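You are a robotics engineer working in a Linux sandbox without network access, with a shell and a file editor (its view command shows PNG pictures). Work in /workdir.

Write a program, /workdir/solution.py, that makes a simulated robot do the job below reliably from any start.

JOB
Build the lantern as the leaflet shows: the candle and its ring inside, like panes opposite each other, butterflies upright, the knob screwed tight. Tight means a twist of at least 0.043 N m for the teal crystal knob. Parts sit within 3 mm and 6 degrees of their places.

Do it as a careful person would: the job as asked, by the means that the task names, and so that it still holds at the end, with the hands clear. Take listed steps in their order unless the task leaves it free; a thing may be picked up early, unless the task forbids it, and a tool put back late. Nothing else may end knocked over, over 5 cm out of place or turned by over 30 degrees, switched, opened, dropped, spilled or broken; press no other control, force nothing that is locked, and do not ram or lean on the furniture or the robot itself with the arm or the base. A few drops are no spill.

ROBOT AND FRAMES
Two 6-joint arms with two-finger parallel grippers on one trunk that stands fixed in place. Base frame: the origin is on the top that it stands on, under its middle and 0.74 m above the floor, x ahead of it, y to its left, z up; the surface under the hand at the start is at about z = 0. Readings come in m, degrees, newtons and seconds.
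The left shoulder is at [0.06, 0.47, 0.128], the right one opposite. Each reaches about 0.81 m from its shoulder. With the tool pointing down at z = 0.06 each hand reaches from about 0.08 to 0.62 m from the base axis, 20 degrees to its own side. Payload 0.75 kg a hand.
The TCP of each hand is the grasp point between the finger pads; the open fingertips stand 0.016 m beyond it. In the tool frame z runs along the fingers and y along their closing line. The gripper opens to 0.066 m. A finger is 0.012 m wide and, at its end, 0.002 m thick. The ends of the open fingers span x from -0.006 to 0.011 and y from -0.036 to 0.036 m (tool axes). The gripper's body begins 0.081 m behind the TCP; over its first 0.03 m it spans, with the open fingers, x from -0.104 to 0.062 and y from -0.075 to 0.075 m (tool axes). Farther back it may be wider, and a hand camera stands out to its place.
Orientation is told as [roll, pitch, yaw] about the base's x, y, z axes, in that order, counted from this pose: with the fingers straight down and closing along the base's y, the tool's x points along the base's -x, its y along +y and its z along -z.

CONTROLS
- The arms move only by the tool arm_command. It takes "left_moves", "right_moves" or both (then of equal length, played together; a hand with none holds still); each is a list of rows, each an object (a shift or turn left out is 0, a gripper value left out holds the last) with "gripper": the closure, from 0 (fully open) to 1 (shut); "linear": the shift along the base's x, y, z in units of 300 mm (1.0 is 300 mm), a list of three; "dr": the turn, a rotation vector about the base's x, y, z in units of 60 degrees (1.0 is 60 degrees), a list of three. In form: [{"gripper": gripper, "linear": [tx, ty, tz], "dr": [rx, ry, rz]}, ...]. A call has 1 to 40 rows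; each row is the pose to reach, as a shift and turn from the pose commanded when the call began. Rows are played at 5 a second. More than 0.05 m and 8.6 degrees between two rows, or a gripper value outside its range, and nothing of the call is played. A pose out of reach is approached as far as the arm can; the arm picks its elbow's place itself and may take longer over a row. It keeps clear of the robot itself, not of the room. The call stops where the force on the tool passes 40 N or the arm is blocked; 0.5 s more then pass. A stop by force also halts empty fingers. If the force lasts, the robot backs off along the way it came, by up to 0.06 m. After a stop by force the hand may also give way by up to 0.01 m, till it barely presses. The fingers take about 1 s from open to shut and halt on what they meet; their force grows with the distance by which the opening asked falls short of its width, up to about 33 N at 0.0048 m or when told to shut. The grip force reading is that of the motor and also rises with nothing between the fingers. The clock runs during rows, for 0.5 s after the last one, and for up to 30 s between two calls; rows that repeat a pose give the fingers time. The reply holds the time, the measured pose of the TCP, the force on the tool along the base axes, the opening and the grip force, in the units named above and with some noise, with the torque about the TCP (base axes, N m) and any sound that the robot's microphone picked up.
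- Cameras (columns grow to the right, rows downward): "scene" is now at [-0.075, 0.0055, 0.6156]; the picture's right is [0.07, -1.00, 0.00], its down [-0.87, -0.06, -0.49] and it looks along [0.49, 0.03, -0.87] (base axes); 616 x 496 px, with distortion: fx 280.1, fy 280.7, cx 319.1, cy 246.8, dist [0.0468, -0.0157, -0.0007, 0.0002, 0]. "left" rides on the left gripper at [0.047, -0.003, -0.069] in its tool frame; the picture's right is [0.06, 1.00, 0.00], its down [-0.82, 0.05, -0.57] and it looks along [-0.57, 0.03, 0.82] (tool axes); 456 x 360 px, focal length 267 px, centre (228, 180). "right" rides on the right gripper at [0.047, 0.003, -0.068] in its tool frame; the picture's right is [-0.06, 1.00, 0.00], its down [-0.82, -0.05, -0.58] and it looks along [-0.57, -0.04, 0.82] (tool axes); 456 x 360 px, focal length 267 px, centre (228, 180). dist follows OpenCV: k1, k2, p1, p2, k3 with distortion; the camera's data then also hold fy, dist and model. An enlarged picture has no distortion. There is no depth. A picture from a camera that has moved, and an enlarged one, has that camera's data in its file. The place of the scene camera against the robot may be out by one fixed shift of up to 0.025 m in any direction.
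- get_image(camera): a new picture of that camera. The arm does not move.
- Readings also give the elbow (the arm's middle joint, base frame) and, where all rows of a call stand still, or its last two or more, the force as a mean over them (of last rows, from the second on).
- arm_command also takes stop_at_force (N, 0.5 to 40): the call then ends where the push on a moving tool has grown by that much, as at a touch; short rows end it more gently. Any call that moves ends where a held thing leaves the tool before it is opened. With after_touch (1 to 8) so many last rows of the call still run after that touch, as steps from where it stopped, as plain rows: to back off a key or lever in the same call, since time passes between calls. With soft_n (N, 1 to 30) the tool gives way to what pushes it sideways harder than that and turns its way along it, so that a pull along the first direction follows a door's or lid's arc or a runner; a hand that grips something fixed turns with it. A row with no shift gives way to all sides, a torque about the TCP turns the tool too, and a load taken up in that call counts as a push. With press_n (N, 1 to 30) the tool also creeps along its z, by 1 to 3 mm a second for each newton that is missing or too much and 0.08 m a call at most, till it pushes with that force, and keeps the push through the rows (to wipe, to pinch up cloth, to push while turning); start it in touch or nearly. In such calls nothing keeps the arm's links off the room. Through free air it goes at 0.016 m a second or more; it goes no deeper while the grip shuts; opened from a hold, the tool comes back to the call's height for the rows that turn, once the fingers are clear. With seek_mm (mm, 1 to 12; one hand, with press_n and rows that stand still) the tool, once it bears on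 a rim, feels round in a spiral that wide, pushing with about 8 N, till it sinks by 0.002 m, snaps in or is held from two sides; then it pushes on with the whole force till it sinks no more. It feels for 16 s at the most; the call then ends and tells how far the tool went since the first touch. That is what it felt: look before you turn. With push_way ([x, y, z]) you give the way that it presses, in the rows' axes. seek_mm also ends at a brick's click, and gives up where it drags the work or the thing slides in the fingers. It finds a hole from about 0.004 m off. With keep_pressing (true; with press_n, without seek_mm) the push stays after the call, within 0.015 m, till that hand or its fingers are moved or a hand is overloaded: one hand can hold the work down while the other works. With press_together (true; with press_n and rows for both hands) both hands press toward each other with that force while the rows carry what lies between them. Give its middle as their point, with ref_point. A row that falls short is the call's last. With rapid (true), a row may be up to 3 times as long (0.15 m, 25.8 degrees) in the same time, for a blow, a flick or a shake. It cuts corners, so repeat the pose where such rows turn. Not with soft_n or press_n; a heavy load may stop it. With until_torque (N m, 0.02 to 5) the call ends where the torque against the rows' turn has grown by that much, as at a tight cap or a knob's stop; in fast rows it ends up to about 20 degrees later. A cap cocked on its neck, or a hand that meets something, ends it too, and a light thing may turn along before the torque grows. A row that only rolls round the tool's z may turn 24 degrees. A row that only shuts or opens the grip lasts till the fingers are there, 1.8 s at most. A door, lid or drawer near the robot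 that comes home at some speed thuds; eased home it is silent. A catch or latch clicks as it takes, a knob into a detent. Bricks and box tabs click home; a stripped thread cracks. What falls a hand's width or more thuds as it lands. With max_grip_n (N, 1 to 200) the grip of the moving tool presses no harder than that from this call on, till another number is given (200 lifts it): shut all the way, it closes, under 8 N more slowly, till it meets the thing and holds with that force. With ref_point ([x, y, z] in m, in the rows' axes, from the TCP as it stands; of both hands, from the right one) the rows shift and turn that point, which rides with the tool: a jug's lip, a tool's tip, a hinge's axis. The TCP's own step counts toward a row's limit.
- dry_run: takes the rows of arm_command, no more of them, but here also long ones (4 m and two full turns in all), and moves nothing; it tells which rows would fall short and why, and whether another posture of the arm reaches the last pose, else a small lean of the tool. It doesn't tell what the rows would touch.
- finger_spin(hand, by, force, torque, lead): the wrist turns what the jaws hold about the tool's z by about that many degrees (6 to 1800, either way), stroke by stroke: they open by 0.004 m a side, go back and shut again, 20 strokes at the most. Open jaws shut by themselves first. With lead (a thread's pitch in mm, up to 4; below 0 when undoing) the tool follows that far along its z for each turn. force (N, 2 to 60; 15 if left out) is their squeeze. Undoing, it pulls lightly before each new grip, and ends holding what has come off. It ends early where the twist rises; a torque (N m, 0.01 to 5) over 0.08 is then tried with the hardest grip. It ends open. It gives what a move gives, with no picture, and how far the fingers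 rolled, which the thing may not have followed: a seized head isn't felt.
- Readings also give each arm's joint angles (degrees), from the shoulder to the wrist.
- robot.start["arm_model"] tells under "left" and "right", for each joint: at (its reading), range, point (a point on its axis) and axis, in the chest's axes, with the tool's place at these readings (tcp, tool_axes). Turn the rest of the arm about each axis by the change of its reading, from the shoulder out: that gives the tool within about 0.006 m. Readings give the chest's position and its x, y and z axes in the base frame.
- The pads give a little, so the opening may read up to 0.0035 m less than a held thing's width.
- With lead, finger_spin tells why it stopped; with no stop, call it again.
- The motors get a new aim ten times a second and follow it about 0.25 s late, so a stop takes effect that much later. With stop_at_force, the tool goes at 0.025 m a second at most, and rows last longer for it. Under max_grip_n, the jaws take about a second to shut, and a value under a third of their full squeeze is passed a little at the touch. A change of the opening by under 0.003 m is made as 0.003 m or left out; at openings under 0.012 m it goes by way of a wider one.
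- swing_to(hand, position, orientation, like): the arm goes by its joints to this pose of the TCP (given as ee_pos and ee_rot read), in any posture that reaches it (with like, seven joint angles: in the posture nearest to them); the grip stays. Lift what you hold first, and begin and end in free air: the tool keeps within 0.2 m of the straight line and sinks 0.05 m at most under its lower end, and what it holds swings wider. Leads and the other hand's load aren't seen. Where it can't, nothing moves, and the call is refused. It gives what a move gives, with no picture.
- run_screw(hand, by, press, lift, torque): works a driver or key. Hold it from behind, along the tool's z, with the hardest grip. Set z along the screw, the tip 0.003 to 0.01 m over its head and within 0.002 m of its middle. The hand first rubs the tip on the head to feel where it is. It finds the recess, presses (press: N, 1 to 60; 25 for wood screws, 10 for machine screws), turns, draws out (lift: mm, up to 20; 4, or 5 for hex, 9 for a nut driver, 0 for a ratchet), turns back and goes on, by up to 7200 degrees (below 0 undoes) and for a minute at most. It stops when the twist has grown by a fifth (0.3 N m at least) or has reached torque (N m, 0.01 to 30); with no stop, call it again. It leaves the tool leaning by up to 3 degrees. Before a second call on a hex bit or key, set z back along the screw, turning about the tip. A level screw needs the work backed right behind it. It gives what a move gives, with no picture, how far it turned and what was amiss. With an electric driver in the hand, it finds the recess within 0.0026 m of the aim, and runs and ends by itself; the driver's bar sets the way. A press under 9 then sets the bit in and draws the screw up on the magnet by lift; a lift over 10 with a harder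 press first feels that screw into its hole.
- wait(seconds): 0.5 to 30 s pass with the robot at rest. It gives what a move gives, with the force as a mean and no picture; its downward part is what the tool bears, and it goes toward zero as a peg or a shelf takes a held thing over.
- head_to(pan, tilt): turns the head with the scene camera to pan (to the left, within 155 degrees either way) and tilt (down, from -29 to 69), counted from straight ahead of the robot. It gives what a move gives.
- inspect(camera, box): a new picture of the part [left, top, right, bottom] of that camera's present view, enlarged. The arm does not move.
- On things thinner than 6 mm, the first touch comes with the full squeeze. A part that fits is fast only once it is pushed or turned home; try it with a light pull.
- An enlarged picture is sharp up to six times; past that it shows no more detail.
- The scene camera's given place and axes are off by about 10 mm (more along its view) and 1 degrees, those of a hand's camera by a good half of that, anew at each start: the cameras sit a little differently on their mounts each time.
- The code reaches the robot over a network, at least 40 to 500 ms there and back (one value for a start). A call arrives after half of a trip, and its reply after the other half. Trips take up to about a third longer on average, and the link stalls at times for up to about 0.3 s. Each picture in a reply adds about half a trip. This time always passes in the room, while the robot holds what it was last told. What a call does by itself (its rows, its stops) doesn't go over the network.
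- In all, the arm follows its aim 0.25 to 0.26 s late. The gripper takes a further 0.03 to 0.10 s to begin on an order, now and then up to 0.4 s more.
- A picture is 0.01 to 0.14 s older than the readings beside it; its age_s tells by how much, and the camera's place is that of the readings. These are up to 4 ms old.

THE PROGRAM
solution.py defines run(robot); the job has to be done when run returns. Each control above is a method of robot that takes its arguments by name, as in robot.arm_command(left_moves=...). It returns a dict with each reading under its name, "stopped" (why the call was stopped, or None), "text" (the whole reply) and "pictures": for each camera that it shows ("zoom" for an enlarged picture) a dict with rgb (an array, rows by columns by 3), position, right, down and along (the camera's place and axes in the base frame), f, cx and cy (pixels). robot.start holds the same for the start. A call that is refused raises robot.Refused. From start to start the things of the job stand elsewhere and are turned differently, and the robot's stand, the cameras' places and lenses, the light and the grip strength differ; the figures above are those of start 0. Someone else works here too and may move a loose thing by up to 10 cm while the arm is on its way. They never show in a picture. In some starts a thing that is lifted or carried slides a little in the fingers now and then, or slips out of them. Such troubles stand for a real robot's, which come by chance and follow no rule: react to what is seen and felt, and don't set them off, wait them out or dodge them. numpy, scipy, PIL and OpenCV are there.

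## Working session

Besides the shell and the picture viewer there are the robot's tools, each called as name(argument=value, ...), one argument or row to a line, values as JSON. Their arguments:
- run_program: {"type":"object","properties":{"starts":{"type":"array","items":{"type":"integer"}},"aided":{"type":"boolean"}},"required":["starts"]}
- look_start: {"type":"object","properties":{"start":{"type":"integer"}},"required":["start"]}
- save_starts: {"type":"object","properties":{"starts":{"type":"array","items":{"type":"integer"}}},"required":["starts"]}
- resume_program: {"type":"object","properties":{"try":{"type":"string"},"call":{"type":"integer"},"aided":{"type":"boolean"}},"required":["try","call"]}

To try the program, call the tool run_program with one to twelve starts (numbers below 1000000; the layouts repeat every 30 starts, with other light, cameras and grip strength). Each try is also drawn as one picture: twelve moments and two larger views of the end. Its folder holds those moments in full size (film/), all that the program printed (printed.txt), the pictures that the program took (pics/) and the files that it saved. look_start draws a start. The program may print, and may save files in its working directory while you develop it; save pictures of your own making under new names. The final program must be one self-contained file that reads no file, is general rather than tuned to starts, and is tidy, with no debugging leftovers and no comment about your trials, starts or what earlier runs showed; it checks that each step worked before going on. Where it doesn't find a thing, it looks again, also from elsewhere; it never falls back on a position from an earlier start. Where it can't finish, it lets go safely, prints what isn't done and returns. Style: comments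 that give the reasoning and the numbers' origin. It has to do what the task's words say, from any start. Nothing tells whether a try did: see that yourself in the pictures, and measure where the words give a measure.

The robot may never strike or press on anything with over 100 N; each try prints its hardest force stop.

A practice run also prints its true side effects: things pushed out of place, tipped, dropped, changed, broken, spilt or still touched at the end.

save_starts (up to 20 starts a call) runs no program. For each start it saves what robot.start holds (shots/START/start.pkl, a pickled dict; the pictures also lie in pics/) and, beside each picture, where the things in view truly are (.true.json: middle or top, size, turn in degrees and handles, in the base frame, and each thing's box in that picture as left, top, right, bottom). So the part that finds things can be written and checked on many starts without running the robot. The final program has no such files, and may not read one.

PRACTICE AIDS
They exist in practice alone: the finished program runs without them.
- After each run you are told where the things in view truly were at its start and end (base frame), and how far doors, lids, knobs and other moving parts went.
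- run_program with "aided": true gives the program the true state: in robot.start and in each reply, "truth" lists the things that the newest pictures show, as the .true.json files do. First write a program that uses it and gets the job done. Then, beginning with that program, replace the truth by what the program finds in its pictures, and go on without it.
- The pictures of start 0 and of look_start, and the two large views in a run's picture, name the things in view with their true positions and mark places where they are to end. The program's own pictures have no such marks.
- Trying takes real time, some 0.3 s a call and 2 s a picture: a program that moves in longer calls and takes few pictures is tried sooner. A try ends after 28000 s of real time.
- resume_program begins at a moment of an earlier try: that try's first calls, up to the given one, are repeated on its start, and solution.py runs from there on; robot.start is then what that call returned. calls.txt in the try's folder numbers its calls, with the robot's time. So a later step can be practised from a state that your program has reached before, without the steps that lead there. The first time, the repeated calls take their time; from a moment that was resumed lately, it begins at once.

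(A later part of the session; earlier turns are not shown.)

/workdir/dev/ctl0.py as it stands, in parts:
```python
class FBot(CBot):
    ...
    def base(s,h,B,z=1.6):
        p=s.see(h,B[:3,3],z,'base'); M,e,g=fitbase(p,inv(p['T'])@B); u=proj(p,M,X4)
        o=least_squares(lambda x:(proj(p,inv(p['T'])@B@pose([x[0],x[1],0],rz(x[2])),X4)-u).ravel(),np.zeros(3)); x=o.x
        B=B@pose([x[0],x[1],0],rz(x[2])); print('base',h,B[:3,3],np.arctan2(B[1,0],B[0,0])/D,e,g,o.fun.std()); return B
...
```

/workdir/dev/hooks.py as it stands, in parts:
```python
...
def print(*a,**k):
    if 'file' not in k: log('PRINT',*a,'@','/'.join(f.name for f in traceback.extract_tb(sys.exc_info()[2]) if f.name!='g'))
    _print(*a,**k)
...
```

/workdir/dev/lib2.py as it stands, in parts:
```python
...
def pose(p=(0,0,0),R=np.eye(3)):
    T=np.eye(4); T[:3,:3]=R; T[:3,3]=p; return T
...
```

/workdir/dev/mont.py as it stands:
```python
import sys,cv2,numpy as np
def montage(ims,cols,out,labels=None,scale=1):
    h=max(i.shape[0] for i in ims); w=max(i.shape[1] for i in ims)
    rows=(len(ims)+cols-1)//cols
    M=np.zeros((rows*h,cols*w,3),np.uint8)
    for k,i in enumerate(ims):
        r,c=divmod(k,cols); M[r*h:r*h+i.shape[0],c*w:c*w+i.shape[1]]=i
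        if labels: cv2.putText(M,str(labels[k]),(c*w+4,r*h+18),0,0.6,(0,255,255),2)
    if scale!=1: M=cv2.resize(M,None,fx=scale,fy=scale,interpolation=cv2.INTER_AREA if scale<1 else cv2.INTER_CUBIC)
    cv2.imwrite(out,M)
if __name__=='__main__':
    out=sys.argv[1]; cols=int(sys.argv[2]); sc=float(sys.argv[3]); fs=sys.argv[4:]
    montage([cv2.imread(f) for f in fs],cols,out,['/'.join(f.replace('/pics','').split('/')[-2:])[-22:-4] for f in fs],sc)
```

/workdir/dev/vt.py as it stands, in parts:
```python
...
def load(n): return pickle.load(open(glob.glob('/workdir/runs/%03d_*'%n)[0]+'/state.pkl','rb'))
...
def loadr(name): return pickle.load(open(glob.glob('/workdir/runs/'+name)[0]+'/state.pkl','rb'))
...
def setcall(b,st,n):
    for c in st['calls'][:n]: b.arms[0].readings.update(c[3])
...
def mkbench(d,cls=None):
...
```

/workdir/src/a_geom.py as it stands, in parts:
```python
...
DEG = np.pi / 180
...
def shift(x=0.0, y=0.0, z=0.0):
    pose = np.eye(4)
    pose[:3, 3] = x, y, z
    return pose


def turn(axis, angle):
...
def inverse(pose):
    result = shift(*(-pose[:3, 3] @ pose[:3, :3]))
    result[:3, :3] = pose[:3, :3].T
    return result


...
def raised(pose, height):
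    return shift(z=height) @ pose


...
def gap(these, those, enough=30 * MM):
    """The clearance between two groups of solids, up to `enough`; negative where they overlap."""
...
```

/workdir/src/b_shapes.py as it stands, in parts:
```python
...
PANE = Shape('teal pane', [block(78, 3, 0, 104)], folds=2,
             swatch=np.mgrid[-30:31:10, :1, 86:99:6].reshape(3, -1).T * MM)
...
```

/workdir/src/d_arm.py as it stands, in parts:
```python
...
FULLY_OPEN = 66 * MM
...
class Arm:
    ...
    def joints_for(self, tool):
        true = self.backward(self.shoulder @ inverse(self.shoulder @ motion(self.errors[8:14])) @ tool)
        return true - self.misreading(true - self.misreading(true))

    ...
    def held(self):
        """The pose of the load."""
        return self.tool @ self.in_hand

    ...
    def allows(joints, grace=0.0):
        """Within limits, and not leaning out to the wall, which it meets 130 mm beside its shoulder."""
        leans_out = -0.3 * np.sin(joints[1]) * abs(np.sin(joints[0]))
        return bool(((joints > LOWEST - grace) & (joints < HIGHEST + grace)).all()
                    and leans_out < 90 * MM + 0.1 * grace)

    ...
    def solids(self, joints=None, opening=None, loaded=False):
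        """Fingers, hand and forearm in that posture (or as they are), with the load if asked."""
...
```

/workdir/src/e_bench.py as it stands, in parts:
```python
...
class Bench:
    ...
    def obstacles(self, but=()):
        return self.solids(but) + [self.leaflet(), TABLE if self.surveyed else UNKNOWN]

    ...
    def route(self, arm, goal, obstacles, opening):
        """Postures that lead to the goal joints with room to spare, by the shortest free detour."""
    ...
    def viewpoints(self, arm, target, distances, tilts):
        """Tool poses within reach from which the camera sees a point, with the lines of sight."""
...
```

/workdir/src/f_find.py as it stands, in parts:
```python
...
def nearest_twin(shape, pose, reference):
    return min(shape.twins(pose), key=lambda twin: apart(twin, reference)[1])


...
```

```bash
cd /workdir && cat src/i_job.py dev/dbg.py dev/hooks.py dev/ed.py dev/L dev/vt.py dev/sh.py dev/sh2.py
```

```text
# -------------------------------------------------------------------------------------- the job

# Both arms reach this place well. The right one is a little nearer, as it must stand upright over the
# knob. Turned by 15 degrees, the lantern shows that arm, which has the panes on its side, a corner.
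WORKPLACE = shift(0.28, -0.04) @ turn(Z, 15 * DEG)
# Where the parts go, in the base's axes and the leaflet's order. The knob first rests on its thread.
SEATS = [(CANDLE, shift(z=20 * MM)), (RING, shift(z=26 * MM)),
         *((POST, shift(x * MM, y * MM, 7 * MM)) for y in (-44, 44) for x in (44, -44)),
         *((shape, turn(Z, side * DEG) @ shift(0, 44 * MM, 20 * MM))
           for shape, side in ((BUTTERFLY, 0), (BUTTERFLY, 180), (PANE, 270), (PANE, 90))),
         (ROOF, shift(z=126.5 * MM)), (KNOB, shift(z=172.5 * MM))]
THREAD = 6 * MM  # six turns of 1 mm


class Builder(Handler):
    """Puts the lantern together."""

    def __init__(self, robot):
        super().__init__(robot)
        self.goal = None  # the seat of the part in hand, turned to suit the hand, in the base's axes
        self.tight = False

    def open_seats(self):
        fitted = self.riders(self.base)
        return [(shape, seat) for shape, seat in SEATS
                if not any(part.shape is shape and apart(self.base.pose @ seat, part.pose)[0] < 20 * MM
                           for part in fitted)]

    def move_base(self):
        """Brings the base to the workplace. Its cup gives the fingers only 5 mm, so it skims over the board."""
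        base = self.base
        if base.lost:
            self.search(base)
        others = BOARD.at(self.board.pose)[1:] + self.solids(but=[self.board, base])
        places = self.free_places(base, WORKPLACE[:3, 3], turn(Z, heading(WORKPLACE)), 22 * MM)
        for plan in (plan for place in itertools.islice(places, 0, 60, 6) for plan in self.plans(base, base.pose, place)):
            clear = all(gap(BASE.at(pose), others) > 3 * MM for pose in straight(plan.source, plan.target, 10 * MM))
            self.pick(plan, 6 * MM if clear else LIFT)
            plan.arm.line(raised(plan.target, 6 * MM if clear else LIFT) @ inverse(plan.arm.in_hand), 8 * MM)
            self.set_down(plan.arm, plan.target)
            if apart(base.pose, plan.target)[0] > 15 * MM:
                raise Trouble('the base has stayed behind')
            return

    def fetch(self, shape, seat):
        """Takes up a part for a seat. Where it first has to be laid another way round, only that is done."""
        target = self.base.pose @ seat
        parts = [part for part in self.things if part.shape is shape and part.on is not self.base]
        for part in parts:
            if part.lost:
                # What slips from the fingers over its seat may well drop into it.
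                if part.pose is not None and apart(part.pose, target)[0] < 0.15 and self.stands_at(part, target, 3 * MM):
                    return
                self.search(part)
        plans = [plan for part in parts for plan in self.plans(part, part.pose, target)]
        if plans:
            plan = min(plans, key=lambda plan: plan.cost)
            self.goal = inverse(self.base.pose) @ plan.target
            self.pick(plan)
        elif plan := self.relay(parts[0], target):
            self.goal = None
            self.pick(plan)
            self.carry_to(plan.arm, plan.target)
        else:
            raise Trouble(f'no arm can bring the {shape.name} to its place')

    def screw(self):
        """Turns the knob down in strokes of three quarters of a turn, each with a new grip on its flats."""
        knob, grasp = self.knob, grasp_on(KNOB, 0)
        arm = min(self.arms, key=lambda arm: apart(arm.shoulder, knob.pose)[0])
        self.send_to_rest(self.other(arm))
        self.reach_for(arm, knob, min(KNOB.twins(knob.pose),
                                      key=lambda twin: abs(arm.joints_for(twin @ grasp)[5] + 135 * DEG)), grasp)
        stops = 0
        for _ in range(13):
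            # Under a grip of 10 N the pads ride over the crystal's corners before the thread could strip.
            self.close_on(arm, KNOB, 10)
            turned = arm.twist(270 * DEG)
            # The stop is the thread's end only if a new grip meets it again at once.
            stops = 0 if turned is None else stops + 1 if turned < 60 * DEG else 1
            if stops == 2:
                break
            arm.grip(opening_for(KNOB, 9 * MM))
            arm.roll(-270 * DEG if turned is None else -45 * DEG * round(turned / (45 * DEG)))
        self.let_go(arm, KNOB)
        on_thread = self.base.pose @ SEATS[-1][1]
        if self.stands_at(knob, raised(on_thread, -THREAD), 2.5 * MM):
            self.tight = stops == 2
        if not self.tight:
            raise Trouble('the knob is not tight yet')

    def advance(self):
        """Takes the next step towards the finished lantern."""
        if self.base.lost:
            self.search(self.base)
        seats = self.open_seats()
        arm = next((arm for arm in self.arms if arm.load), None)
        if arm and self.goal is None:
            self.carry_to(arm, arm.load.pose)
        elif arm:
            try:
                self.insert(arm, self.base.pose @ self.goal)
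            finally:
                # Unless the lantern was at fault, the part goes back to be taken anew.
                self.goal = self.goal if self.base.lost else None
        elif seats:
            self.fetch(*seats[0])
        else:
            self.screw()

    def feel_loads(self):
        """Notes what has slipped from the fingers as lost, somewhere below the hand."""
        for arm in self.arms:
            if arm.load:
                with contextlib.suppress(Trouble):
                    arm.grip(0)
                if not self.holds(arm):
                    arm.load.pose, arm.load.lost, arm.load = arm.held, True, None

    def persist(self, step, done=lambda: True):
        """Repeats a step until it is done; gives up after eight mishaps with no part gained in between."""
        mishaps = collections.Counter()
        while True:
            try:
                step()
                if done():
                    return
            except Trouble as trouble:
                print(f'Trying again, as {trouble}.')
                self.feel_loads()
                mishaps[len(self.riders(self.base))] += 1
                if max(mishaps.values()) >= 8:
                    raise

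    def build(self):
        for arm in self.arms:
            arm.start()
        for step in (self.calibrate, self.survey, self.move_base):
            self.persist(step)
        self.persist(self.advance, lambda: self.tight)

    def clear_off(self):
        """Puts back what is still in hand and takes both hands away."""
        for arm in sorted(self.arms, key=lambda arm: not arm.load) * 2:
            with contextlib.suppress(Trouble):
                if arm.load:
                    self.carry_to(arm, arm.load.pose)
                self.send_to_rest(arm)


def run(robot):
    builder = Builder(robot)
    try:
        builder.build()
        print('The lantern is built and its knob is tight.')
    except (Trouble, robot.Refused) as trouble:
        missing = [shape.name for shape, _ in builder.open_seats()]
        print(f'Giving up, as {trouble}. Not fitted: {", ".join(missing) or "nothing"}. The knob is not tight.')
    builder.clear_off()

# ======================= development overlay (not part of the final program) =======================
import pickle, time, glob, sys, traceback
np.set_printoptions(precision=2, suppress=True, linewidth=170)
def fe(a,b):
    e=difference(a,b); return '%5.1f %5.1f %5.1f |%5.1f %5.1f %5.1f'%(*(e[:3]/MM),*(e[3:]/DEG))
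LOG=open('log.txt','w'); T0=time.time()
def log(*a): print('%4d %5.0f %4.0f'%(PX.n,PX.t,time.time()-T0),*a,file=LOG,flush=True)
class Proxy:
    def __init__(s,robot):
        s.r=robot; s.start=robot.start; s.Refused=robot.Refused; s.n=0; s.t=0; s.truth=robot.start.get('truth'); s.calls=[]
    def __getattr__(s,name):
        if name.startswith('__'): raise AttributeError(name)
        def f(**k):
            s.n+=1; r=getattr(s.r,name)(**k); s.t=r.get('time_s',s.t); s.truth=r.get('truth')
            s.calls.append((s.n,name,k,{a:b for a,b in r.items() if a not in('pictures','text')}))
            odd=[l for l in r['text'].split('\n') if l and not l.startswith(('left','right','time','chest','head','hardest','stops'))] if name not in ('get_image','inspect') else []
            if odd: log('TEXT',odd)
            return r
        return f
VIEWS=[]
_view=Bench.view
def view(self,arm,points=None):
    v=_view(self,arm,points); v.id=len(VIEWS)
    VIEWS.append(dict(png=cv2.imencode('.png',v.rgb)[1],f=v.f,cx=v.centre[0]+.5,cy=v.centre[1]+.5,T=v.camera,side=arm.side,n=PX.n,truth=PX.truth,
        q=[a.joints for a in self.arms],open=[a.reading('opening') for a in self.arms],err=[a.errors for a in self.arms],mount=[a.mount for a in self.arms],
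        things=[(t.name,t.shape.name,t.pose,self.things.index(t.on) if t.on else None,t.lost) for t in self.things],load=[(self.things.index(a.load),a.in_hand) if a.load else None for a in self.arms],
        tag='/'.join(f.name for f in traceback.extract_stack()[-4:-1])))
    return v
Bench.view=view
def save(): pickle.dump(dict(views=VIEWS,calls=PX.calls),open('state.pkl','wb'))
def wrap(cls,name,show,static=False):
    f=getattr(cls,name)
    def g(*a,**k):
        t=time.time(); pre=dict(held=[x.held if x.load else None for x in B.arms])
        try: r=f(*a,**k)
        except Trouble as e: log(name,'TROUBLE',e); raise
        PRE.update(pre); log(name,show(r,*a,**k),'%.1fs'%(time.time()-t)); return r
    setattr(cls,name,staticmethod(g) if static else g)
PRE={}
def mm(p): return '(%.1f %.1f %.1f)'%tuple(np.array(p)*1e3)
def tru(name,p):
    c=[t for t in PX.truth or [] if t['name'].split()[-1]==name.split()[-1]]
    if not c: return ''
    t=min(c,key=lambda t:np.linalg.norm(t['centre']-p)); return 'TRUE%s t%d'%(mm(t['centre']-p),t['tilt'])
def tilt(T): return angle_between(T[:3,2],(0,0,1))/DEG
wrap(Finder,'confirm',lambda r,s,t,*a:'%s %s v%d'%(t.name,r and mm(t.middle)+' t%.1f '%tilt(t.pose)+tru(t.name,t.middle),len(VIEWS)-1))
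wrap(Finder,'adjust',lambda r,s,*a:'n%d med %.2f max %s'%(len(r),np.median(r),np.sort(r)[-3:]))
wrap(Finder,'sort_panes',lambda r,s,*a:(mm(s.board.pose[:3,3]),[p.name[0] for p in s.panes]))
_pick=Handler.pick
def pick(s,r,*a):
    log('== %s %s cost %.2f tilt %d from %s to %s q %s'%(r.thing.name,r.arm.side,r.cost,r.tilt,mm(r.source[:3,3]),mm(r.target[:3,3]),(r.arm.joints_for(r.target@r.grasp)/DEG).astype(int))); _pick(s,r,*a)
    log('picked',fe(r.grasp,inverse(r.arm.in_hand))+' open %.1f'%(r.arm.reading('opening')*1e3))
Handler.pick=pick
_fit=fit; SH=[]
def fit(*a,**k):
    r=_fit(*a,**k); SH.append(r); del SH[:-40]; return r
def share(p): return '%.2f '%next((s for q,s in SH[::-1] if q is p),-1)
wrap(Handler,'eye_up',lambda r,s,a,t,p:'v%d '%(len(VIEWS)-1)+share(r)+fe(p@shift(z=HANDLING[t.shape].height),r@shift(z=HANDLING[t.shape].height))+' '+tru(t.name,t.shape.middle(r)))
wrap(Handler,'register',lambda r,s,v,*a:'v%d %.2f '%(v.id,SH[-1][1])+fe(s.base.pose,SH[-1][0])+' az %.0f'%(np.arctan2(*(v.eye-s.base.middle)[1::-1])/DEG))
wrap(Handler,'gauge',lambda r,a,v,*x:share(r)+fe(a.held,r)+' '+tru(a.load.name,a.load.shape.middle(r)),True)
wrap(Arm,'line_up',lambda r,a,g,b,w,tip=np.eye(4):'%s '%r+fe(g@tip,a.tool@tip))
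wrap(Handler,'lower',lambda r,a,seat,h,*x:'%.0f '%(h*1e3)+fe(seat,a.held),True)
wrap(Arm,'press',lambda r,a,*x:fe(PRE['held'][a.side=='right'],a.held))
wrap(Handler,'sunk',lambda r,*a:r)
wrap(Handler,'stands_at',lambda r,s,p,seat,*a:'%s %.2f '%(r,SH[-1][1])+fe(seat,SH[-1][0]))
wrap(Handler,'enter',lambda r,s,a,*x:'%s %s'%(a.load.name,r))
wrap(Arm,'twist',lambda r,a,*x:(r and int(r/DEG),a.reading('moment')[2],a.reading('opening'),int(a.joints[5]/DEG)))
_run=run; _init=Builder.__init__; _print=print
def init(s,r):
    global B; B=s; _init(s,r)
Builder.__init__=init
def print(*a,**k):
    if 'file' not in k: log('PRINT',*a,'@','/'.join(f.name for f in traceback.extract_tb(sys.exc_info()[2]) if f.name!='g'))
    _print(*a,**k)
def run(robot):
  global PX
  PX=Proxy(robot)
  try: _run(PX); log('done')
  except Exception: log('FAILED',traceback.format_exc()[-1200:])
  finally: save()
def sub(f,*pairs):
    f='/workdir/'+f; s=open(f).read()
    for a,b in zip(pairs[::2],pairs[1::2]):
        assert s.count(a)==1,(f,s.count(a),a)
        s=s.replace(a,b)
    open(f,'w').write(s)
def cut(f,a,b,new):
    f='/workdir/'+f; s=open(f).read(); assert s.count(a)==1,(s.count(a),a); i=s.index(a); j=s.index(b,i+1) if b else len(s)
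    open(f,'w').write(s[:i]+new+s[j:])
#!/bin/bash
cut -c1-${W:-135} /workdir/runs/$1/log.txt | sed 's/  */ /g; s/ [0-9.]*s$//; s/-0\.0/0/g; s/\b0\.0\b/0/g' | awk -v a=${2:-0} -v b=${3:-99999} '$1>=a && $1<=b {$2="";$3="";print}' | sed 's/  */ /g'
# helpers for looking at fits
import sys,glob,pickle,time
sys.path.insert(0,'/workdir/dev')
from mont import montage
exec(''.join(open(f).read() for f in sorted(glob.glob('/workdir/src/[a-y]_*.py'))))
np.set_printoptions(precision=2,suppress=True,linewidth=170)
def load(n): return pickle.load(open(glob.glob('/workdir/runs/%03d_*'%n)[0]+'/state.pkl','rb'))
def fe(a,b):
    e=difference(a,b); return '%5.1f %5.1f %5.1f |%5.1f %5.1f %5.1f'%(*(e[:3]/MM),*(e[3:]/DEG))
def draw(v,items,crop=True,n=450,hid=True):
    P=[]
    for sh,T,col in items:
        p,_=sh.edges(T,v.eye)
        if hid and v.free is not None: p=p[v.sees(p)]
        P.append((v.project(p)[0],col))
    a=np.vstack([p for p,_ in P]); a=a[((a>0)&(a<v.size)).all(1)]
    if crop and len(a): c=(a.min(0)+a.max(0))/2; w=(a.max(0)-a.min(0)).max()*0.58+4
    else: c=v.size/2; w=v.size[0]/2
    s=n/2/w; M=np.array([[s,0,n/2-s*c[0]],[0,s,n/2-s*c[1]]])
    im=cv2.warpAffine(np.ascontiguousarray(v.rgb[...,::-1]),M,(n,n),flags=cv2.INTER_CUBIC)
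    for p,col in P:
        for u in np.clip(p@M[:,:2].T+M[:,2],-99,2000): cv2.circle(im,(int(u[0]*16),int(u[1]*16)),16,col,-1,cv2.LINE_AA,4)
    return im
RED=(0,0,255);GRN=(0,255,0);BLU=(255,80,0)
def loadr(name): return pickle.load(open(glob.glob('/workdir/runs/'+name)[0]+'/state.pkl','rb'))
SHAPES={s.name:s for s in globals().values() if isinstance(s,Shape)}
TRUE={'lantern base':'base','cream votive candle':'candle','gold candle ring':'ring','lantern post':'post','butterfly pane':'pane','teal pane':'pane','lantern roof':'roof','teal crystal knob':'knob','post rack':'post rack','pane rack':'pane rack','green project board':'board'}
class FakeRobot:
    def __init__(s,i=0): s.start=pickle.load(open('/workdir/shots/%d/start.pkl'%i,'rb'))
_FB=Bench(FakeRobot())
def setarms(b,d,err=True):
    for k,a in enumerate(b.arms):
        if err: a.errors=d['err'][k]
        a.mount=d['mount'][k]; T=a.forward(d['q'][k]); a.commanded=T
        a.readings[a.side+'_ee_pos']=T[:3,3]; a.readings[a.side+'_ee_rot']=Rotation.from_matrix((T@pointing(0,0))[:3,:3]).as_euler('xyz',degrees=True); a.readings[a.side+'_opening']=d['open'][k]
def mkview(d,b=None,err=True):
    b=b or _FB; setarms(b,d,err)
    a=b.arms[d['side']=='right']; C=a.read_pose()@a.mount
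    v=View(dict(rgb=cv2.imdecode(d['png'],1),f=d['f'],cx=d['cx'],cy=d['cy'],position=C[:3,3],right=C[:3,0],down=C[:3,1],along=C[:3,2]),a,[s for a in b.arms for s in a.solids()]); v.d=d
    if err: v.camera=d['T']
    return v
def setcall(b,st,n):
    for c in st['calls'][:n]: b.arms[0].readings.update(c[3])
def truths(st):
    T={}
    for d in st['views']:
        for t in d['truth'] or []: T[t['name'],tuple(t['centre'])]=t
    return list(T.values())
def mkbench(d,cls=None):
    b=(cls or globals().get('Builder',Finder))(FakeRobot()); b.surveyed=True
    for t,r in zip(b.things,d['things']):
        t.shape,t.pose=SHAPES[r[1]],r[2]
        if len(r)>3: t.on=None if r[3] is None else b.things[r[3]]; t.lost=r[4]
    for k,a in enumerate(b.arms):
        a.errors=d['err'][k]; a.mount=d['mount'][k]; T=a.forward(d['q'][k]); a.commanded=T
        a.readings[a.side+'_ee_pos']=T[:3,3]; a.readings[a.side+'_ee_rot']=Rotation.from_matrix((T@pointing(0,0))[:3,:3]).as_euler('xyz',degrees=True); a.readings[a.side+'_opening']=d['open'][k]
        if d['load'][k]: a.load=b.things[d['load'][k][0]]; a.in_hand=d['load'][k][1]
    return b
exec(open('/workdir/dev/vt.py').read())
st=loadr(sys.argv[1])
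ims=[]
for i in map(int,sys.argv[2:]):
    d=st['views'][i]; b=mkbench(d); v=mkview(d,b)
    v.hide(b.solids())
    it=[(a.load.shape,a.held,RED) for a in b.arms if a.load]+[(t.shape,t.pose,GRN) for t in [b.base]+b.riders(b.base)]
    ims.append(draw(v,it,crop=False,n=456)[48:-48])
while len(ims)%3: ims.append(ims[0]*0)
cv2.imwrite('/tmp/a.png',np.vstack([np.hstack(ims[i:i+3]) for i in range(0,len(ims),3)]))
exec(open('/workdir/dev/vt.py').read())
ims=[]
for a in sys.argv[1:]:
    if '_' in a: st=loadr(a); continue
    d=st['views'][int(a)]; b=mkbench(d); v=mkview(d,b); v.hide(b.solids())
    ims.append(draw(v,[(t.shape,t.pose,RED) for t in b.things[1:] if t.pose is not None and not any(t is a.load for a in b.arms)],crop=False,n=340)[36:-36])
while len(ims)%4: ims.append(ims[0]*0)
cv2.imwrite('/tmp/a.png',np.vstack([np.hstack(ims[i:i+4]) for i in range(0,len(ims),4)]))
```

```bash
cd /workdir && ls runs/031_start20 runs/031_start20/film && cat runs/031_start20/printed.txt | head -30 && cat runs/031_start9/printed.txt | head; python3 - <<'E'
import json,glob
for f in sorted(glob.glob('/workdir/shots/20/pics/*.true.json'))[:3]:
    for t in json.load(open(f)): 
        if 'rack' in str(t) or 'board' in str(t): print(t)
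E
```

```text
runs/031_start20:
calls.txt
film
film.png
log.txt
pics
printed.txt
solution.py
state.pkl

runs/031_start20/film:
00_0s.png
01_46s.png
02_75s.png
03_115s.png
04_171s.png
05_239s.png
06_298s.png
07_417s.png
08_581s.png
09_758s.png
10_842s.png
11_979s.png
Trying again, as there is no free place to look from.
Trying again, as the right arm stopped in row 4 (right hand): the force on the tool passed its limit at 40 N (the readings are from after the stop); the commanded pose is now the measured one.
Trying again, as the right arm stopped in row 3 (right hand): the force on the tool passed its limit at 40 N (the readings are from after the stop); the commanded pose is now the measured one.
Trying again, as the teal pane cannot be made out in the hand.
Trying again, as the right arm cannot go there in a straight line.
Trying again, as the right arm stopped in row 7 (right hand): the force on the tool passed its limit at 47 N (the readings are from after the stop); the commanded pose is now the measured one.
Trying again, as the right arm stopped in row 4 (right hand): the force on the tool passed its limit at 46 N (the readings are from after the stop); the commanded pose is now the measured one.
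Trying again, as the right arm stopped in row 3 (right hand): the force on the tool passed its limit at 48 N (the readings are from after the stop); the commanded pose is now the measured one.
Giving up, as the right arm stopped in row 3 (right hand): the force on the tool passed its limit at 48 N (the readings are from after the stop); the commanded pose is now the measured one. Not fitted: teal pane, roof, knob. The knob is not tight.
Trying again, as there is no free way for the left arm.
Trying again, as the butterfly pane cannot be made out in the hand.
Trying again, as no arm can bring the butterfly pane to its place.
Trying again, as no arm can bring the butterfly pane to its place.
Trying again, as no arm can bring the butterfly pane to its place.
Trying again, as no arm can bring the butterfly pane to its place.
Trying again, as no arm can bring the butterfly pane to its place.
Trying again, as no arm can bring the butterfly pane to its place.
Trying again, as no arm can bring the butterfly pane to its place.
Giving up, as no arm can bring the butterfly pane to its place. Not fitted: butterfly pane, teal pane, teal pane, roof, knob. The knob is not tight.
```

View /workdir/runs/031_start20/film.png

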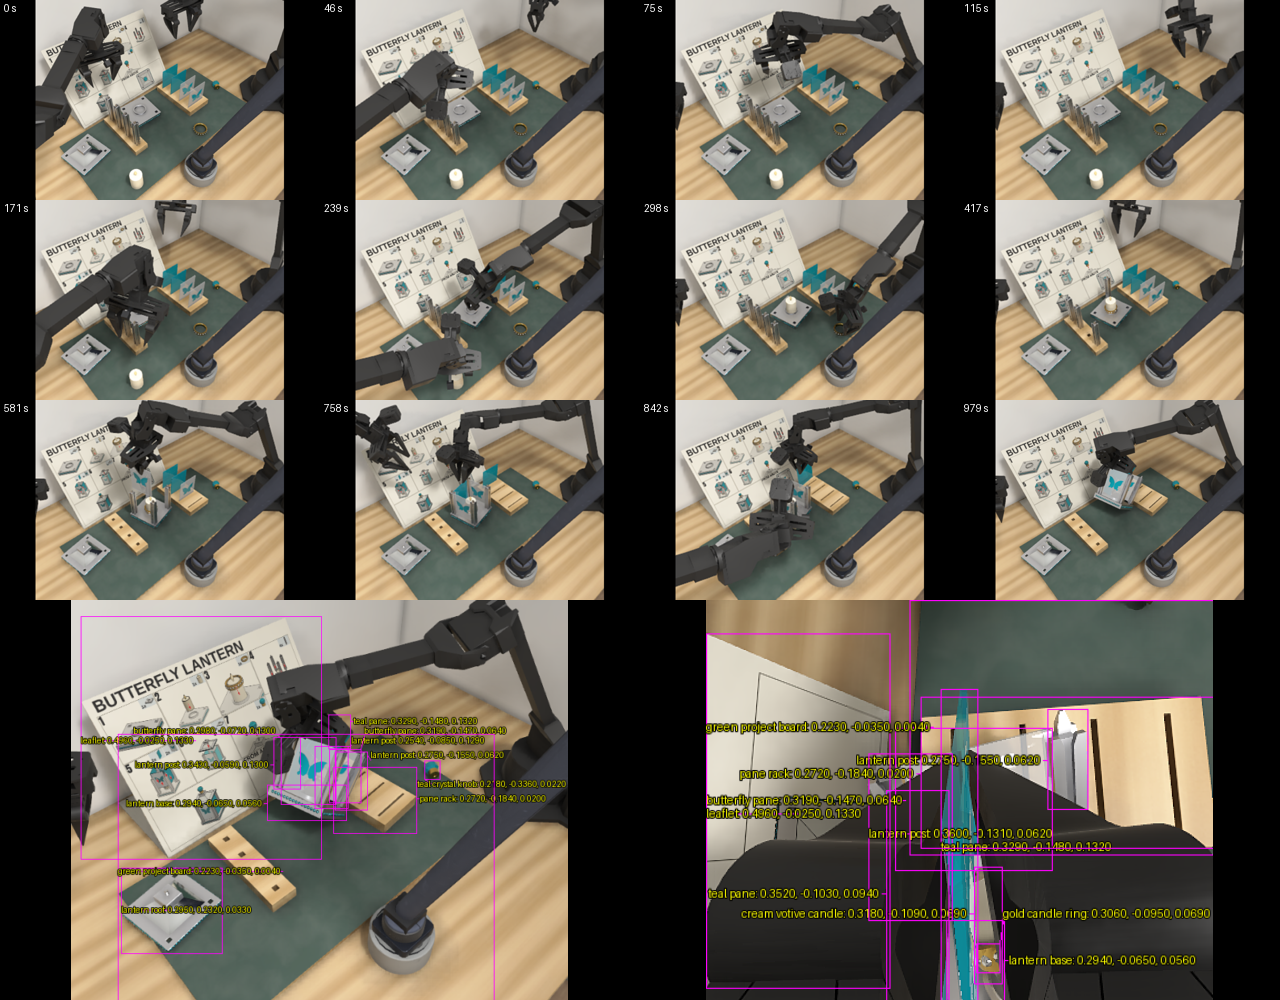

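```bash
cd /workdir && grep -n "== teal" runs/031_start20/log.txt | cut -c1-150; ls shots/20 shots/20/pics; dev/L 031_start20 470 640 | tail -62
```

```text
146: 369   692  965 == teal pane right cost 0.42 tilt 12 from (295.0 -186.6 14.0) to (326.2 -27.6 27.2) q [ 55  28  71   8  72 -52]
166: 409   758 1090 == teal pane right cost 0.00 tilt 0 from (343.0 -186.0 14.0) to (241.5 -51.4 27.4) q [ 66  21  81  -1  77 -39]
194: 476   870 1297 == teal pane right cost 0.29 tilt 12 from (338.8 -156.5 14.0) to (241.5 -51.4 27.4) q [ 62  15  91   7  64 -46]
211: 515   937 1449 == teal pane right cost 0.45 tilt -12 from (339.6 -152.2 14.0) to (241.5 -51.4 27.4) q [ 69  28  71  -8  90 -35]
shots/20:
pics
start.pkl

shots/20/pics:
000_left.json
000_left.png
000_left.true.json
000_right.json
000_right.png
000_right.true.json
000_scene.json
000_scene.png
000_scene.true.json
471 line_up True 0.2 -0.4 1.7 | -0.2 0.2 0
473 lower -3 -0.5 -1.3 -4.0 | -0.3 0.2 -0.3
476 eye_up v96 0.86 -0.4 0.7 0 | 0 0.2 1.9 TRUE(-1.8 25.5 4.0) t94
476 == teal pane right cost 0.29 tilt 12 from (338.8 -156.5 14.0) to (241.5 -51.4 27.4) q [ 62 15 91 7 64 -46]
478 eye_up v97 0.87 -0.2 1.6 0 | 0 0.1 -1.3 TRUE(-1.6 23.9 4.0) t94
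480 line_up True 0.1 -1.0 3.8 | -0.1 0.1 0.2
483 picked 0.9 0.3 -0.2 | 0 0 -0.3 open 1.8
486 register v98 0.63 -0.4 0.3 1.1 | -0.1 -0.3 -0.1 az 138
489 register v99 0.66 -1.6 0.1 0.9 | -0.2 0 0.1 az 56
489 gauge 0.47 -3.7 12.9 19.5 | -2.3 -1.5 2.2 TRUE(1.3 9.4 -15.5) t94
494 line_up True -0.4 0.2 2.6 | 0 0.1 0.1
499 lower 95 1.3 0 95.8 | 0.2 -0.3 -0.2
500 register v100 0.56 -2.3 -0.4 0.6 | -0.1 0.2 0 az 57
500 gauge TROUBLE the teal pane cannot be made out in the hand
500 sunk TROUBLE the teal pane cannot be made out in the hand
500 enter TROUBLE the teal pane cannot be made out in the hand
501 PRINT Trying again, as the teal pane cannot be made out in the hand. @ persist/advance/insert/enter/sunk/gauge
509 line_up True -0.6 -0.9 5.7 | 0 0.1 -0.1
512 lower -3 1.7 0.6 0.2 | 0.4 -0.4 0.2
515 eye_up v101 0.82 0.9 2.7 0 | 0 -0.2 -1.7 TRUE(2.5 7.2 10.0) t51
515 == teal pane right cost 0.45 tilt -12 from (339.6 -152.2 14.0) to (241.5 -51.4 27.4) q [ 69 28 71 -8 90 -35]
517 eye_up v102 0.70 -0.5 -0.3 -0.1 | -0.4 -0.4 -1.5 TRUE(2.7 7.7 10.1) t51
519 eye_up v103 0.56 -0.2 -0.1 0 | 0 0 1.3 TRUE(2.9 7.8 10.1) t51
521 line_up True 0 0.3 -0.3 | -0.3 0.2 0.1
524 picked 0.5 0.6 0.2 | 0.1 -0.1 0 open 1.8
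527 register v104 0.68 -1.4 1.3 1.2 | -0.1 0.1 0 az 57
529 register v105 0.73 -1.2 0.6 -0.3 | -0.1 0.2 0.1 az 99
529 gauge 0.47 -11.9 39.1 30.1 | 28.6 9.7 1.3 TRUE(3.1 -6.0 -13.7) t51
530 PRINT Trying again, as the right arm cannot go there in a straight line. @ persist/advance/insert/line
532 TEXT ['stopped in row 7 (right hand): the force on the tool passed its limit at 47 N (the readings are from after the
532 PRINT Trying again, as the right arm stopped in row 7 (right hand): the force on the tool passed its limit at 47 N (the
534 TEXT ['stopped in row 4 (right hand): the force on the tool passed its limit at 46 N (the readings are from after the
534 PRINT Trying again, as the right arm stopped in row 4 (right hand): the force on the tool passed its limit at 46 N (the
536 TEXT ['stopped in row 3 (right hand): the force on the tool passed its limit at 48 N (the readings are from after the
536 PRINT Trying again, as the right arm stopped in row 3 (right hand): the force on the tool passed its limit at 48 N (the
537 PRINT Giving up, as the right arm stopped in row 3 (right hand): the force on the tool passed its limit at 48 N (the re
538 TEXT ['stopped in row 5 (right hand): the force on the tool passed its limit at 40 N (the readings are from after the
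541 TEXT ['stopped in row 4 (right hand): the force on the tool passed its limit at 44 N (the readings are from after the
541 line_up TROUBLE the right arm stopped in row 4 (right hand): the force on the tool passed its limit at 44 N (the readin
541 done
```

```bash
cd /workdir && dev/L 031_start20 409 470; python3 - <<'E'
import json,glob
for f in sorted(glob.glob('/workdir/shots/20/pics/*scene.true.json'))[:3]:
    j=json.load(open(f)); print(type(j), list(j)[:5] if isinstance(j,dict) else '')
    for t in (j if isinstance(j,list) else j[list(j)[-1]]):
        if 'rack' in str(t) or 'board' in str(t): print(t)
E
```

```text
409 eye_up v89 0.73 -0.9 0.8 0 | 0 0 -1.1 TRUE(2.6 -3.1 0.8) t0
409 == teal pane right cost 0.00 tilt 0 from (343.0 -186.0 14.0) to (241.5 -51.4 27.4) q [ 66 21 81 -1 77 -39]
411 eye_up v90 0.70 -1.2 8.1 0 | 0 0 2.8 TRUE(0.2 -12.0 0) t2
413 eye_up v91 0.76 -1.1 10.3 0 | 0 -0.1 1.4 TRUE(1.3 -22.4 0) t2
415 eye_up v92 0.68 -1.5 10.4 0 | 0 -0.2 1.2 TRUE(2.7 -32.8 0) t2
418 line_up True -0.8 0.5 3.8 | -0.3 -0.1 0.3
421 picked -0.2 -0.5 -1.1 | 0 -0.1 -0.5 open 1.8
424 register v93 0.70 -1.6 0.1 1.0 | -0.1 -0.1 0.1 az 57
427 register v94 0.66 -1.2 0.5 0.7 | -0.2 -0.1 -0.1 az 138
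427 gauge 0.63 9.1 -28.3 6.1 | 0 0.2 0 TRUE(1.1 -2.0 -6.2) t1
432 line_up True -0.1 0.2 3.9 | 0 0 0
438 lower 95 0.5 0 95.3 | -0.1 -0.1 0
439 register v95 0.73 -1.7 1.4 0.9 | 0.1 -0.2 -0.3 az 138
439 gauge 0.80 -1.1 1.2 -4.2 | 0.3 0.4 0.3 TRUE(2.7 -3.5 -2.5) t0
439 sunk True
446 lower 5 0.8 0 6.2 | 0.2 -0.2 -0.1
447 lower -1 1.5 0.7 6.1 | 0.4 -0.4 0.1
448 press -0.6 0.3 -0.1 | 0.2 0.1 -0.1
448 enter teal pane False
449 PRINT Trying again, as there is no free place to look from. @ persist/advance/insert/watch/look_across/go_and_look
455 TEXT ['stopped in row 4 (right hand): the force on the tool passed its limit at 40 N (the readings are from after the
455 line_up TROUBLE the right arm stopped in row 4 (right hand): the force on the tool passed its limit at 40 N (the readin
455 PRINT Trying again, as the right arm stopped in row 4 (right hand): the force on the tool passed its limit at 40 N (the
461 TEXT ['stopped in row 3 (right hand): the force on the tool passed its limit at 40 N (the readings are from after the
461 line_up TROUBLE the right arm stopped in row 3 (right hand): the force on the tool passed its limit at 40 N (the readin
461 PRINT Trying again, as the right arm stopped in row 3 (right hand): the force on the tool passed its limit at 40 N (the
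<class 'dict'> ['time_s', 'things']
{'name': 'post rack', 'centre': [0.273, 0.09, 0.019], 'size': [0.05, 0.19, 0.022], 'yaw': -90.0, 'tilt': 0, 'foot_top_z': [0.008, 0.03], 'box': [169, 287, 279, 387]}
{'name': 'pane rack', 'centre': [0.273, -0.19, 0.02], 'size': [0.1, 0.19, 0.024], 'yaw': -90.0, 'tilt': 0, 'foot_top_z': [0.008, 0.032], 'box': [301, 206, 428, 288]}
```

```bash
cd /workdir && for r in runs/031_*; do echo -n "$(basename $r): "; grep " enter " $r/log.txt | grep -v True | awk '{printf "%s:%s,%s ", $1,$5,$6}'; echo; done; grep -h "PRINT" runs/031_start1/log.txt | cut -c1-150; dev/L 031_start1 | grep -n "roof" | head -12
```

```text
031_start0: 170:ring,False 
031_start1: 151:candle,False 172:candle,False 273:post,False 323:post,False 342:post,False 434:post,False 446:post,False 462:post,False 486:post,False 550:butterfly,pane 875:knob,False 
031_start10: 
031_start11: 301:post,False 
031_start12: 
031_start13: 436:teal,pane 
031_start18: 175:ring,False 186:ring,False 
031_start20: 448:teal,pane 500:TROUBLE,the 
031_start26: 368:butterfly,pane 
031_start5: 164:ring,False 
031_start7: 137:candle,False 248:post,False 535:TROUBLE,the 
031_start9: 134:candle,False 
 710  1280 1901 PRINT Trying again, as the left arm stopped in row 6 (left hand): the held thing left the tool; the commanded pose is now the measured
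 823  1498 2143 PRINT Trying again, as the knob cannot be made out in the hand. @ persist/advance/insert/gauge
 878  1596 2286 PRINT Trying again, as the lantern is not where it was. @ persist/advance/insert/watch/register
 919  1712 2476 PRINT Trying again, as the base is nowhere to be seen. @ persist/advance/search
 960  1820 2666 PRINT Trying again, as the base is nowhere to be seen. @ persist/advance/search
 999  1928 2863 PRINT Trying again, as the base is nowhere to be seen. @ persist/advance/search
1039  2036 3037 PRINT Trying again, as the base is nowhere to be seen. @ persist/advance/search
1078  2138 3193 PRINT Trying again, as the base is nowhere to be seen. @ persist/advance/search
1117  2247 3370 PRINT Trying again, as the base is nowhere to be seen. @ persist/advance/search
1118  2249 3372 PRINT Giving up, as the base is nowhere to be seen. Not fitted: knob. The knob is not tight. @ run/build/persist/advance/search
4:75 confirm roof (251.1 282.9 33.0) t0.2 TRUE(-4.1 -1.9 0) t0 v30
259:703 == roof left cost 0.17 tilt 24 from (251.2 282.9 8.0) to (279.8 -40.4 133.8) q [-63 22 71 -8 63 11]
264:724 confirm roof (249.8 283.2 32.1) t0.5 TRUE(-3.8 -2.2 0.9) t0 v125
265:724 == roof left cost 0.28 tilt 12 from (250.0 283.2 7.1) to (279.8 -40.4 133.8) q [-64 32 52 -5 84 9]
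277:755 enter roof True
```

```bash
cd /workdir && cat > /tmp/slide.py <<'E'
import glob,re
for r in sorted(glob.glob('/workdir/runs/031_*')):
    out=[];cur=None
    for l in open(r+'/log.txt'):
        w=l.split()
        if len(w)<4: continue
        if w[3]=='==': cur=w[4][:4]; k=0
        if w[3]=='gauge' and w[4]!='TROUBLE':
            v=[float(x) for x in re.findall(r'-?\d+\.\d',l.split('gauge')[1][5:])[:6]]
            if abs(v[2])>3.5: out.append('%s#%d@%s:%.0f'%(cur,k,w[0],v[2]))
            k+=1
    print(r[-8:],' '.join(out))
E
python3 /tmp/slide.py
```

```text
1_start0 teal#0@416:-7
1_start1 cand#0@130:-4 cand#1@151:4
_start10 
_start11 
_start12 
_start13 
_start18 post#0@303:-16
_start20 butt#0@305:-5 teal#0@427:6 teal#1@439:-4 teal#0@489:20 teal#0@529:30
_start26 butt#0@348:-9 teal#0@449:-14
1_start5 post#0@323:-31 roof#0@533:-5
1_start7 
1_start9 butt#0@344:-17
```

```bash
cd /workdir && W=100; export W; dev/L 031_start0 160 184; echo; dev/L 031_start18 163 204; echo; dev/L 031_start7 126 152
```

```text
166 line_up True 0.3 -0.2 2.8 | -0.3 0.1 0
170 lower 34 0.9 2.3 42.1 | 0.6 -0.1 0.1
170 enter ring False
173 register v48 0.79 -0.7 -0.5 -0.4 | -0.3 0.2 0 az 75
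176 register v49 0.77 -0.3 -0.1 0.2 | -0.3 0.1 -0.1 az 136
176 gauge 0.73 -0.3 -0.6 0.7 | -3.6 1.8 -0.2 TRUE(4.8 1.1 0.4) t6
179 line_up True 0.4 0.2 4.4 | 0.1 -0.1 -0.1

163 picked 0.7 -4.3 -0.4 | -0.5 0.2 0.4 open 46.7
167 register v45 0.80 -0.3 -0.1 0 | -0.2 -0.1 0.1 az 74
170 register v46 0.82 0.9 -0.7 0 | 0 0.1 -0.2 az 135
170 gauge 0.64 0.8 2.8 1.5 | 0 0.6 -0.2 TRUE(-0.4 -7.8 -1.3) t3
173 line_up True 0.1 -0.4 3.8 | -0.1 0.1 0.2
175 lower 34 0.3 1.2 48.2 | 0.3 -0.2 0.1
175 enter ring False
178 register v47 0.79 0.4 -1.0 0 | 0.1 0 -0.1 az 116
180 register v48 0.84 -1.1 -0.9 -0.8 | 0 -0.1 -0.1 az 55
180 gauge 0.64 1.7 0.1 -0.2 | -0.2 0.2 -0.2 TRUE(-2.8 -7.1 -1.3) t2
183 line_up True -0.2 0.4 4.9 | -0.1 0 0
186 lower 34 1.5 3.2 47.4 | 0.8 -0.5 -0.1
186 enter ring False
189 register v49 0.82 -1.2 -1.2 -0.6 | 0 -0.2 -0.1 az 55
192 register v50 0.79 0.3 -0.7 0.1 | 0.1 0 -0.1 az 115
192 gauge 0.73 1.1 -2.4 -0.9 | -0.3 0.7 -0.2 TRUE(-3.8 -5.1 -0.1) t2

132 line_up True 0.4 -0.4 3.5 | -0.1 0 0
136 lower -1 0 -0.9 4.2 | -0.3 -0.1 -0.1
137 press 0 -0.1 -0.1 | 0 0.1 0.4
137 enter candle False
140 register v42 0.85 -0.5 -0.4 1.0 | -0.1 -0.1 0 az -139
143 register v43 0.76 -1.2 -0.1 -0.2 | 0.1 0 0.1 az -59
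143 gauge 0.84 0.2 0.6 0 | -0.2 -0.7 0 TRUE(-1.2 -4.2 -0.4) t2
146 line_up True 0 -0.5 2.9 | -0.3 -0.1 -0.1
149 lower -1 0.1 -0.3 4.3 | -0.2 -0.1 -0.1
150 press -0.4 1.0 -3.7 | 0.2 0 0.3
151 register v44 0.82 -1.2 -0.1 -0.2 | 0 -0.1 0.1 az -59
151 gauge 0.81 -0.1 -0.1 -0.7 | 0.3 0.1 0 TRUE(-0.5 -4.7 -0.1) t0
151 sunk True
151 enter candle True
```

```bash
cd /workdir && cat > /tmp/r1.py <<'E'
exec(open('/workdir/dev/vt.py').read())
st=loadr('031_start20'); d=st['views'][95]; b=mkbench(d); setcall(b,st,449)
L,R=b.arms; seat=b.base.pose@turn(Z,np.pi/2)@shift(0,.044,.02)
seat=min([b.base.pose@s for _,s in SEATS],key=lambda s:np.linalg.norm(s[:2,3]-R.held[:2,3])); seat=nearest_twin(PANE,seat,R.held)
print(L.joints/DEG,R.joints/DEG,L.allows(L.joints))
wd=[solid for height in np.arange(0, .137, .05) for solid in R.solids(R.joints_for(raised(seat, height) @ inverse(R.in_hand)))]+R.solids(loaded=True)
target=raised(seat,.134)[:3,3]
vp=list(b.viewpoints(L,target,(0.22, 0.27, 0.33),range(-35,56,15)))
g=[gap(L.solids(L.joints_for(t),FULLY_OPEN),b.obstacles()+wd) for t,_,_ in vp]
print(len(vp),sum(np.array(g)>.02), gap(L.solids(),b.obstacles()+wd))
ok=[t for (t,_,_),x in zip(vp,g) if x>.02]
for t in ok[:4]:
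    t0=time.time(); r=b.route(L,L.joints_for(t),b.obstacles()+R.solids(loaded=True),.066); print(r and len(r),time.time()-t0)
E
python3 /tmp/r1.py
```

```text
[-98.3  -16.71 125.05  55.88  42.28 -86.52] [ 68.76  27.02  47.92  -1.7  105.1  -36.39] True
65 9 0.012140647249836795
None 0.018738269805908203
None 0.010663032531738281
None 0.014348745346069336
None 0.016771793365478516
```

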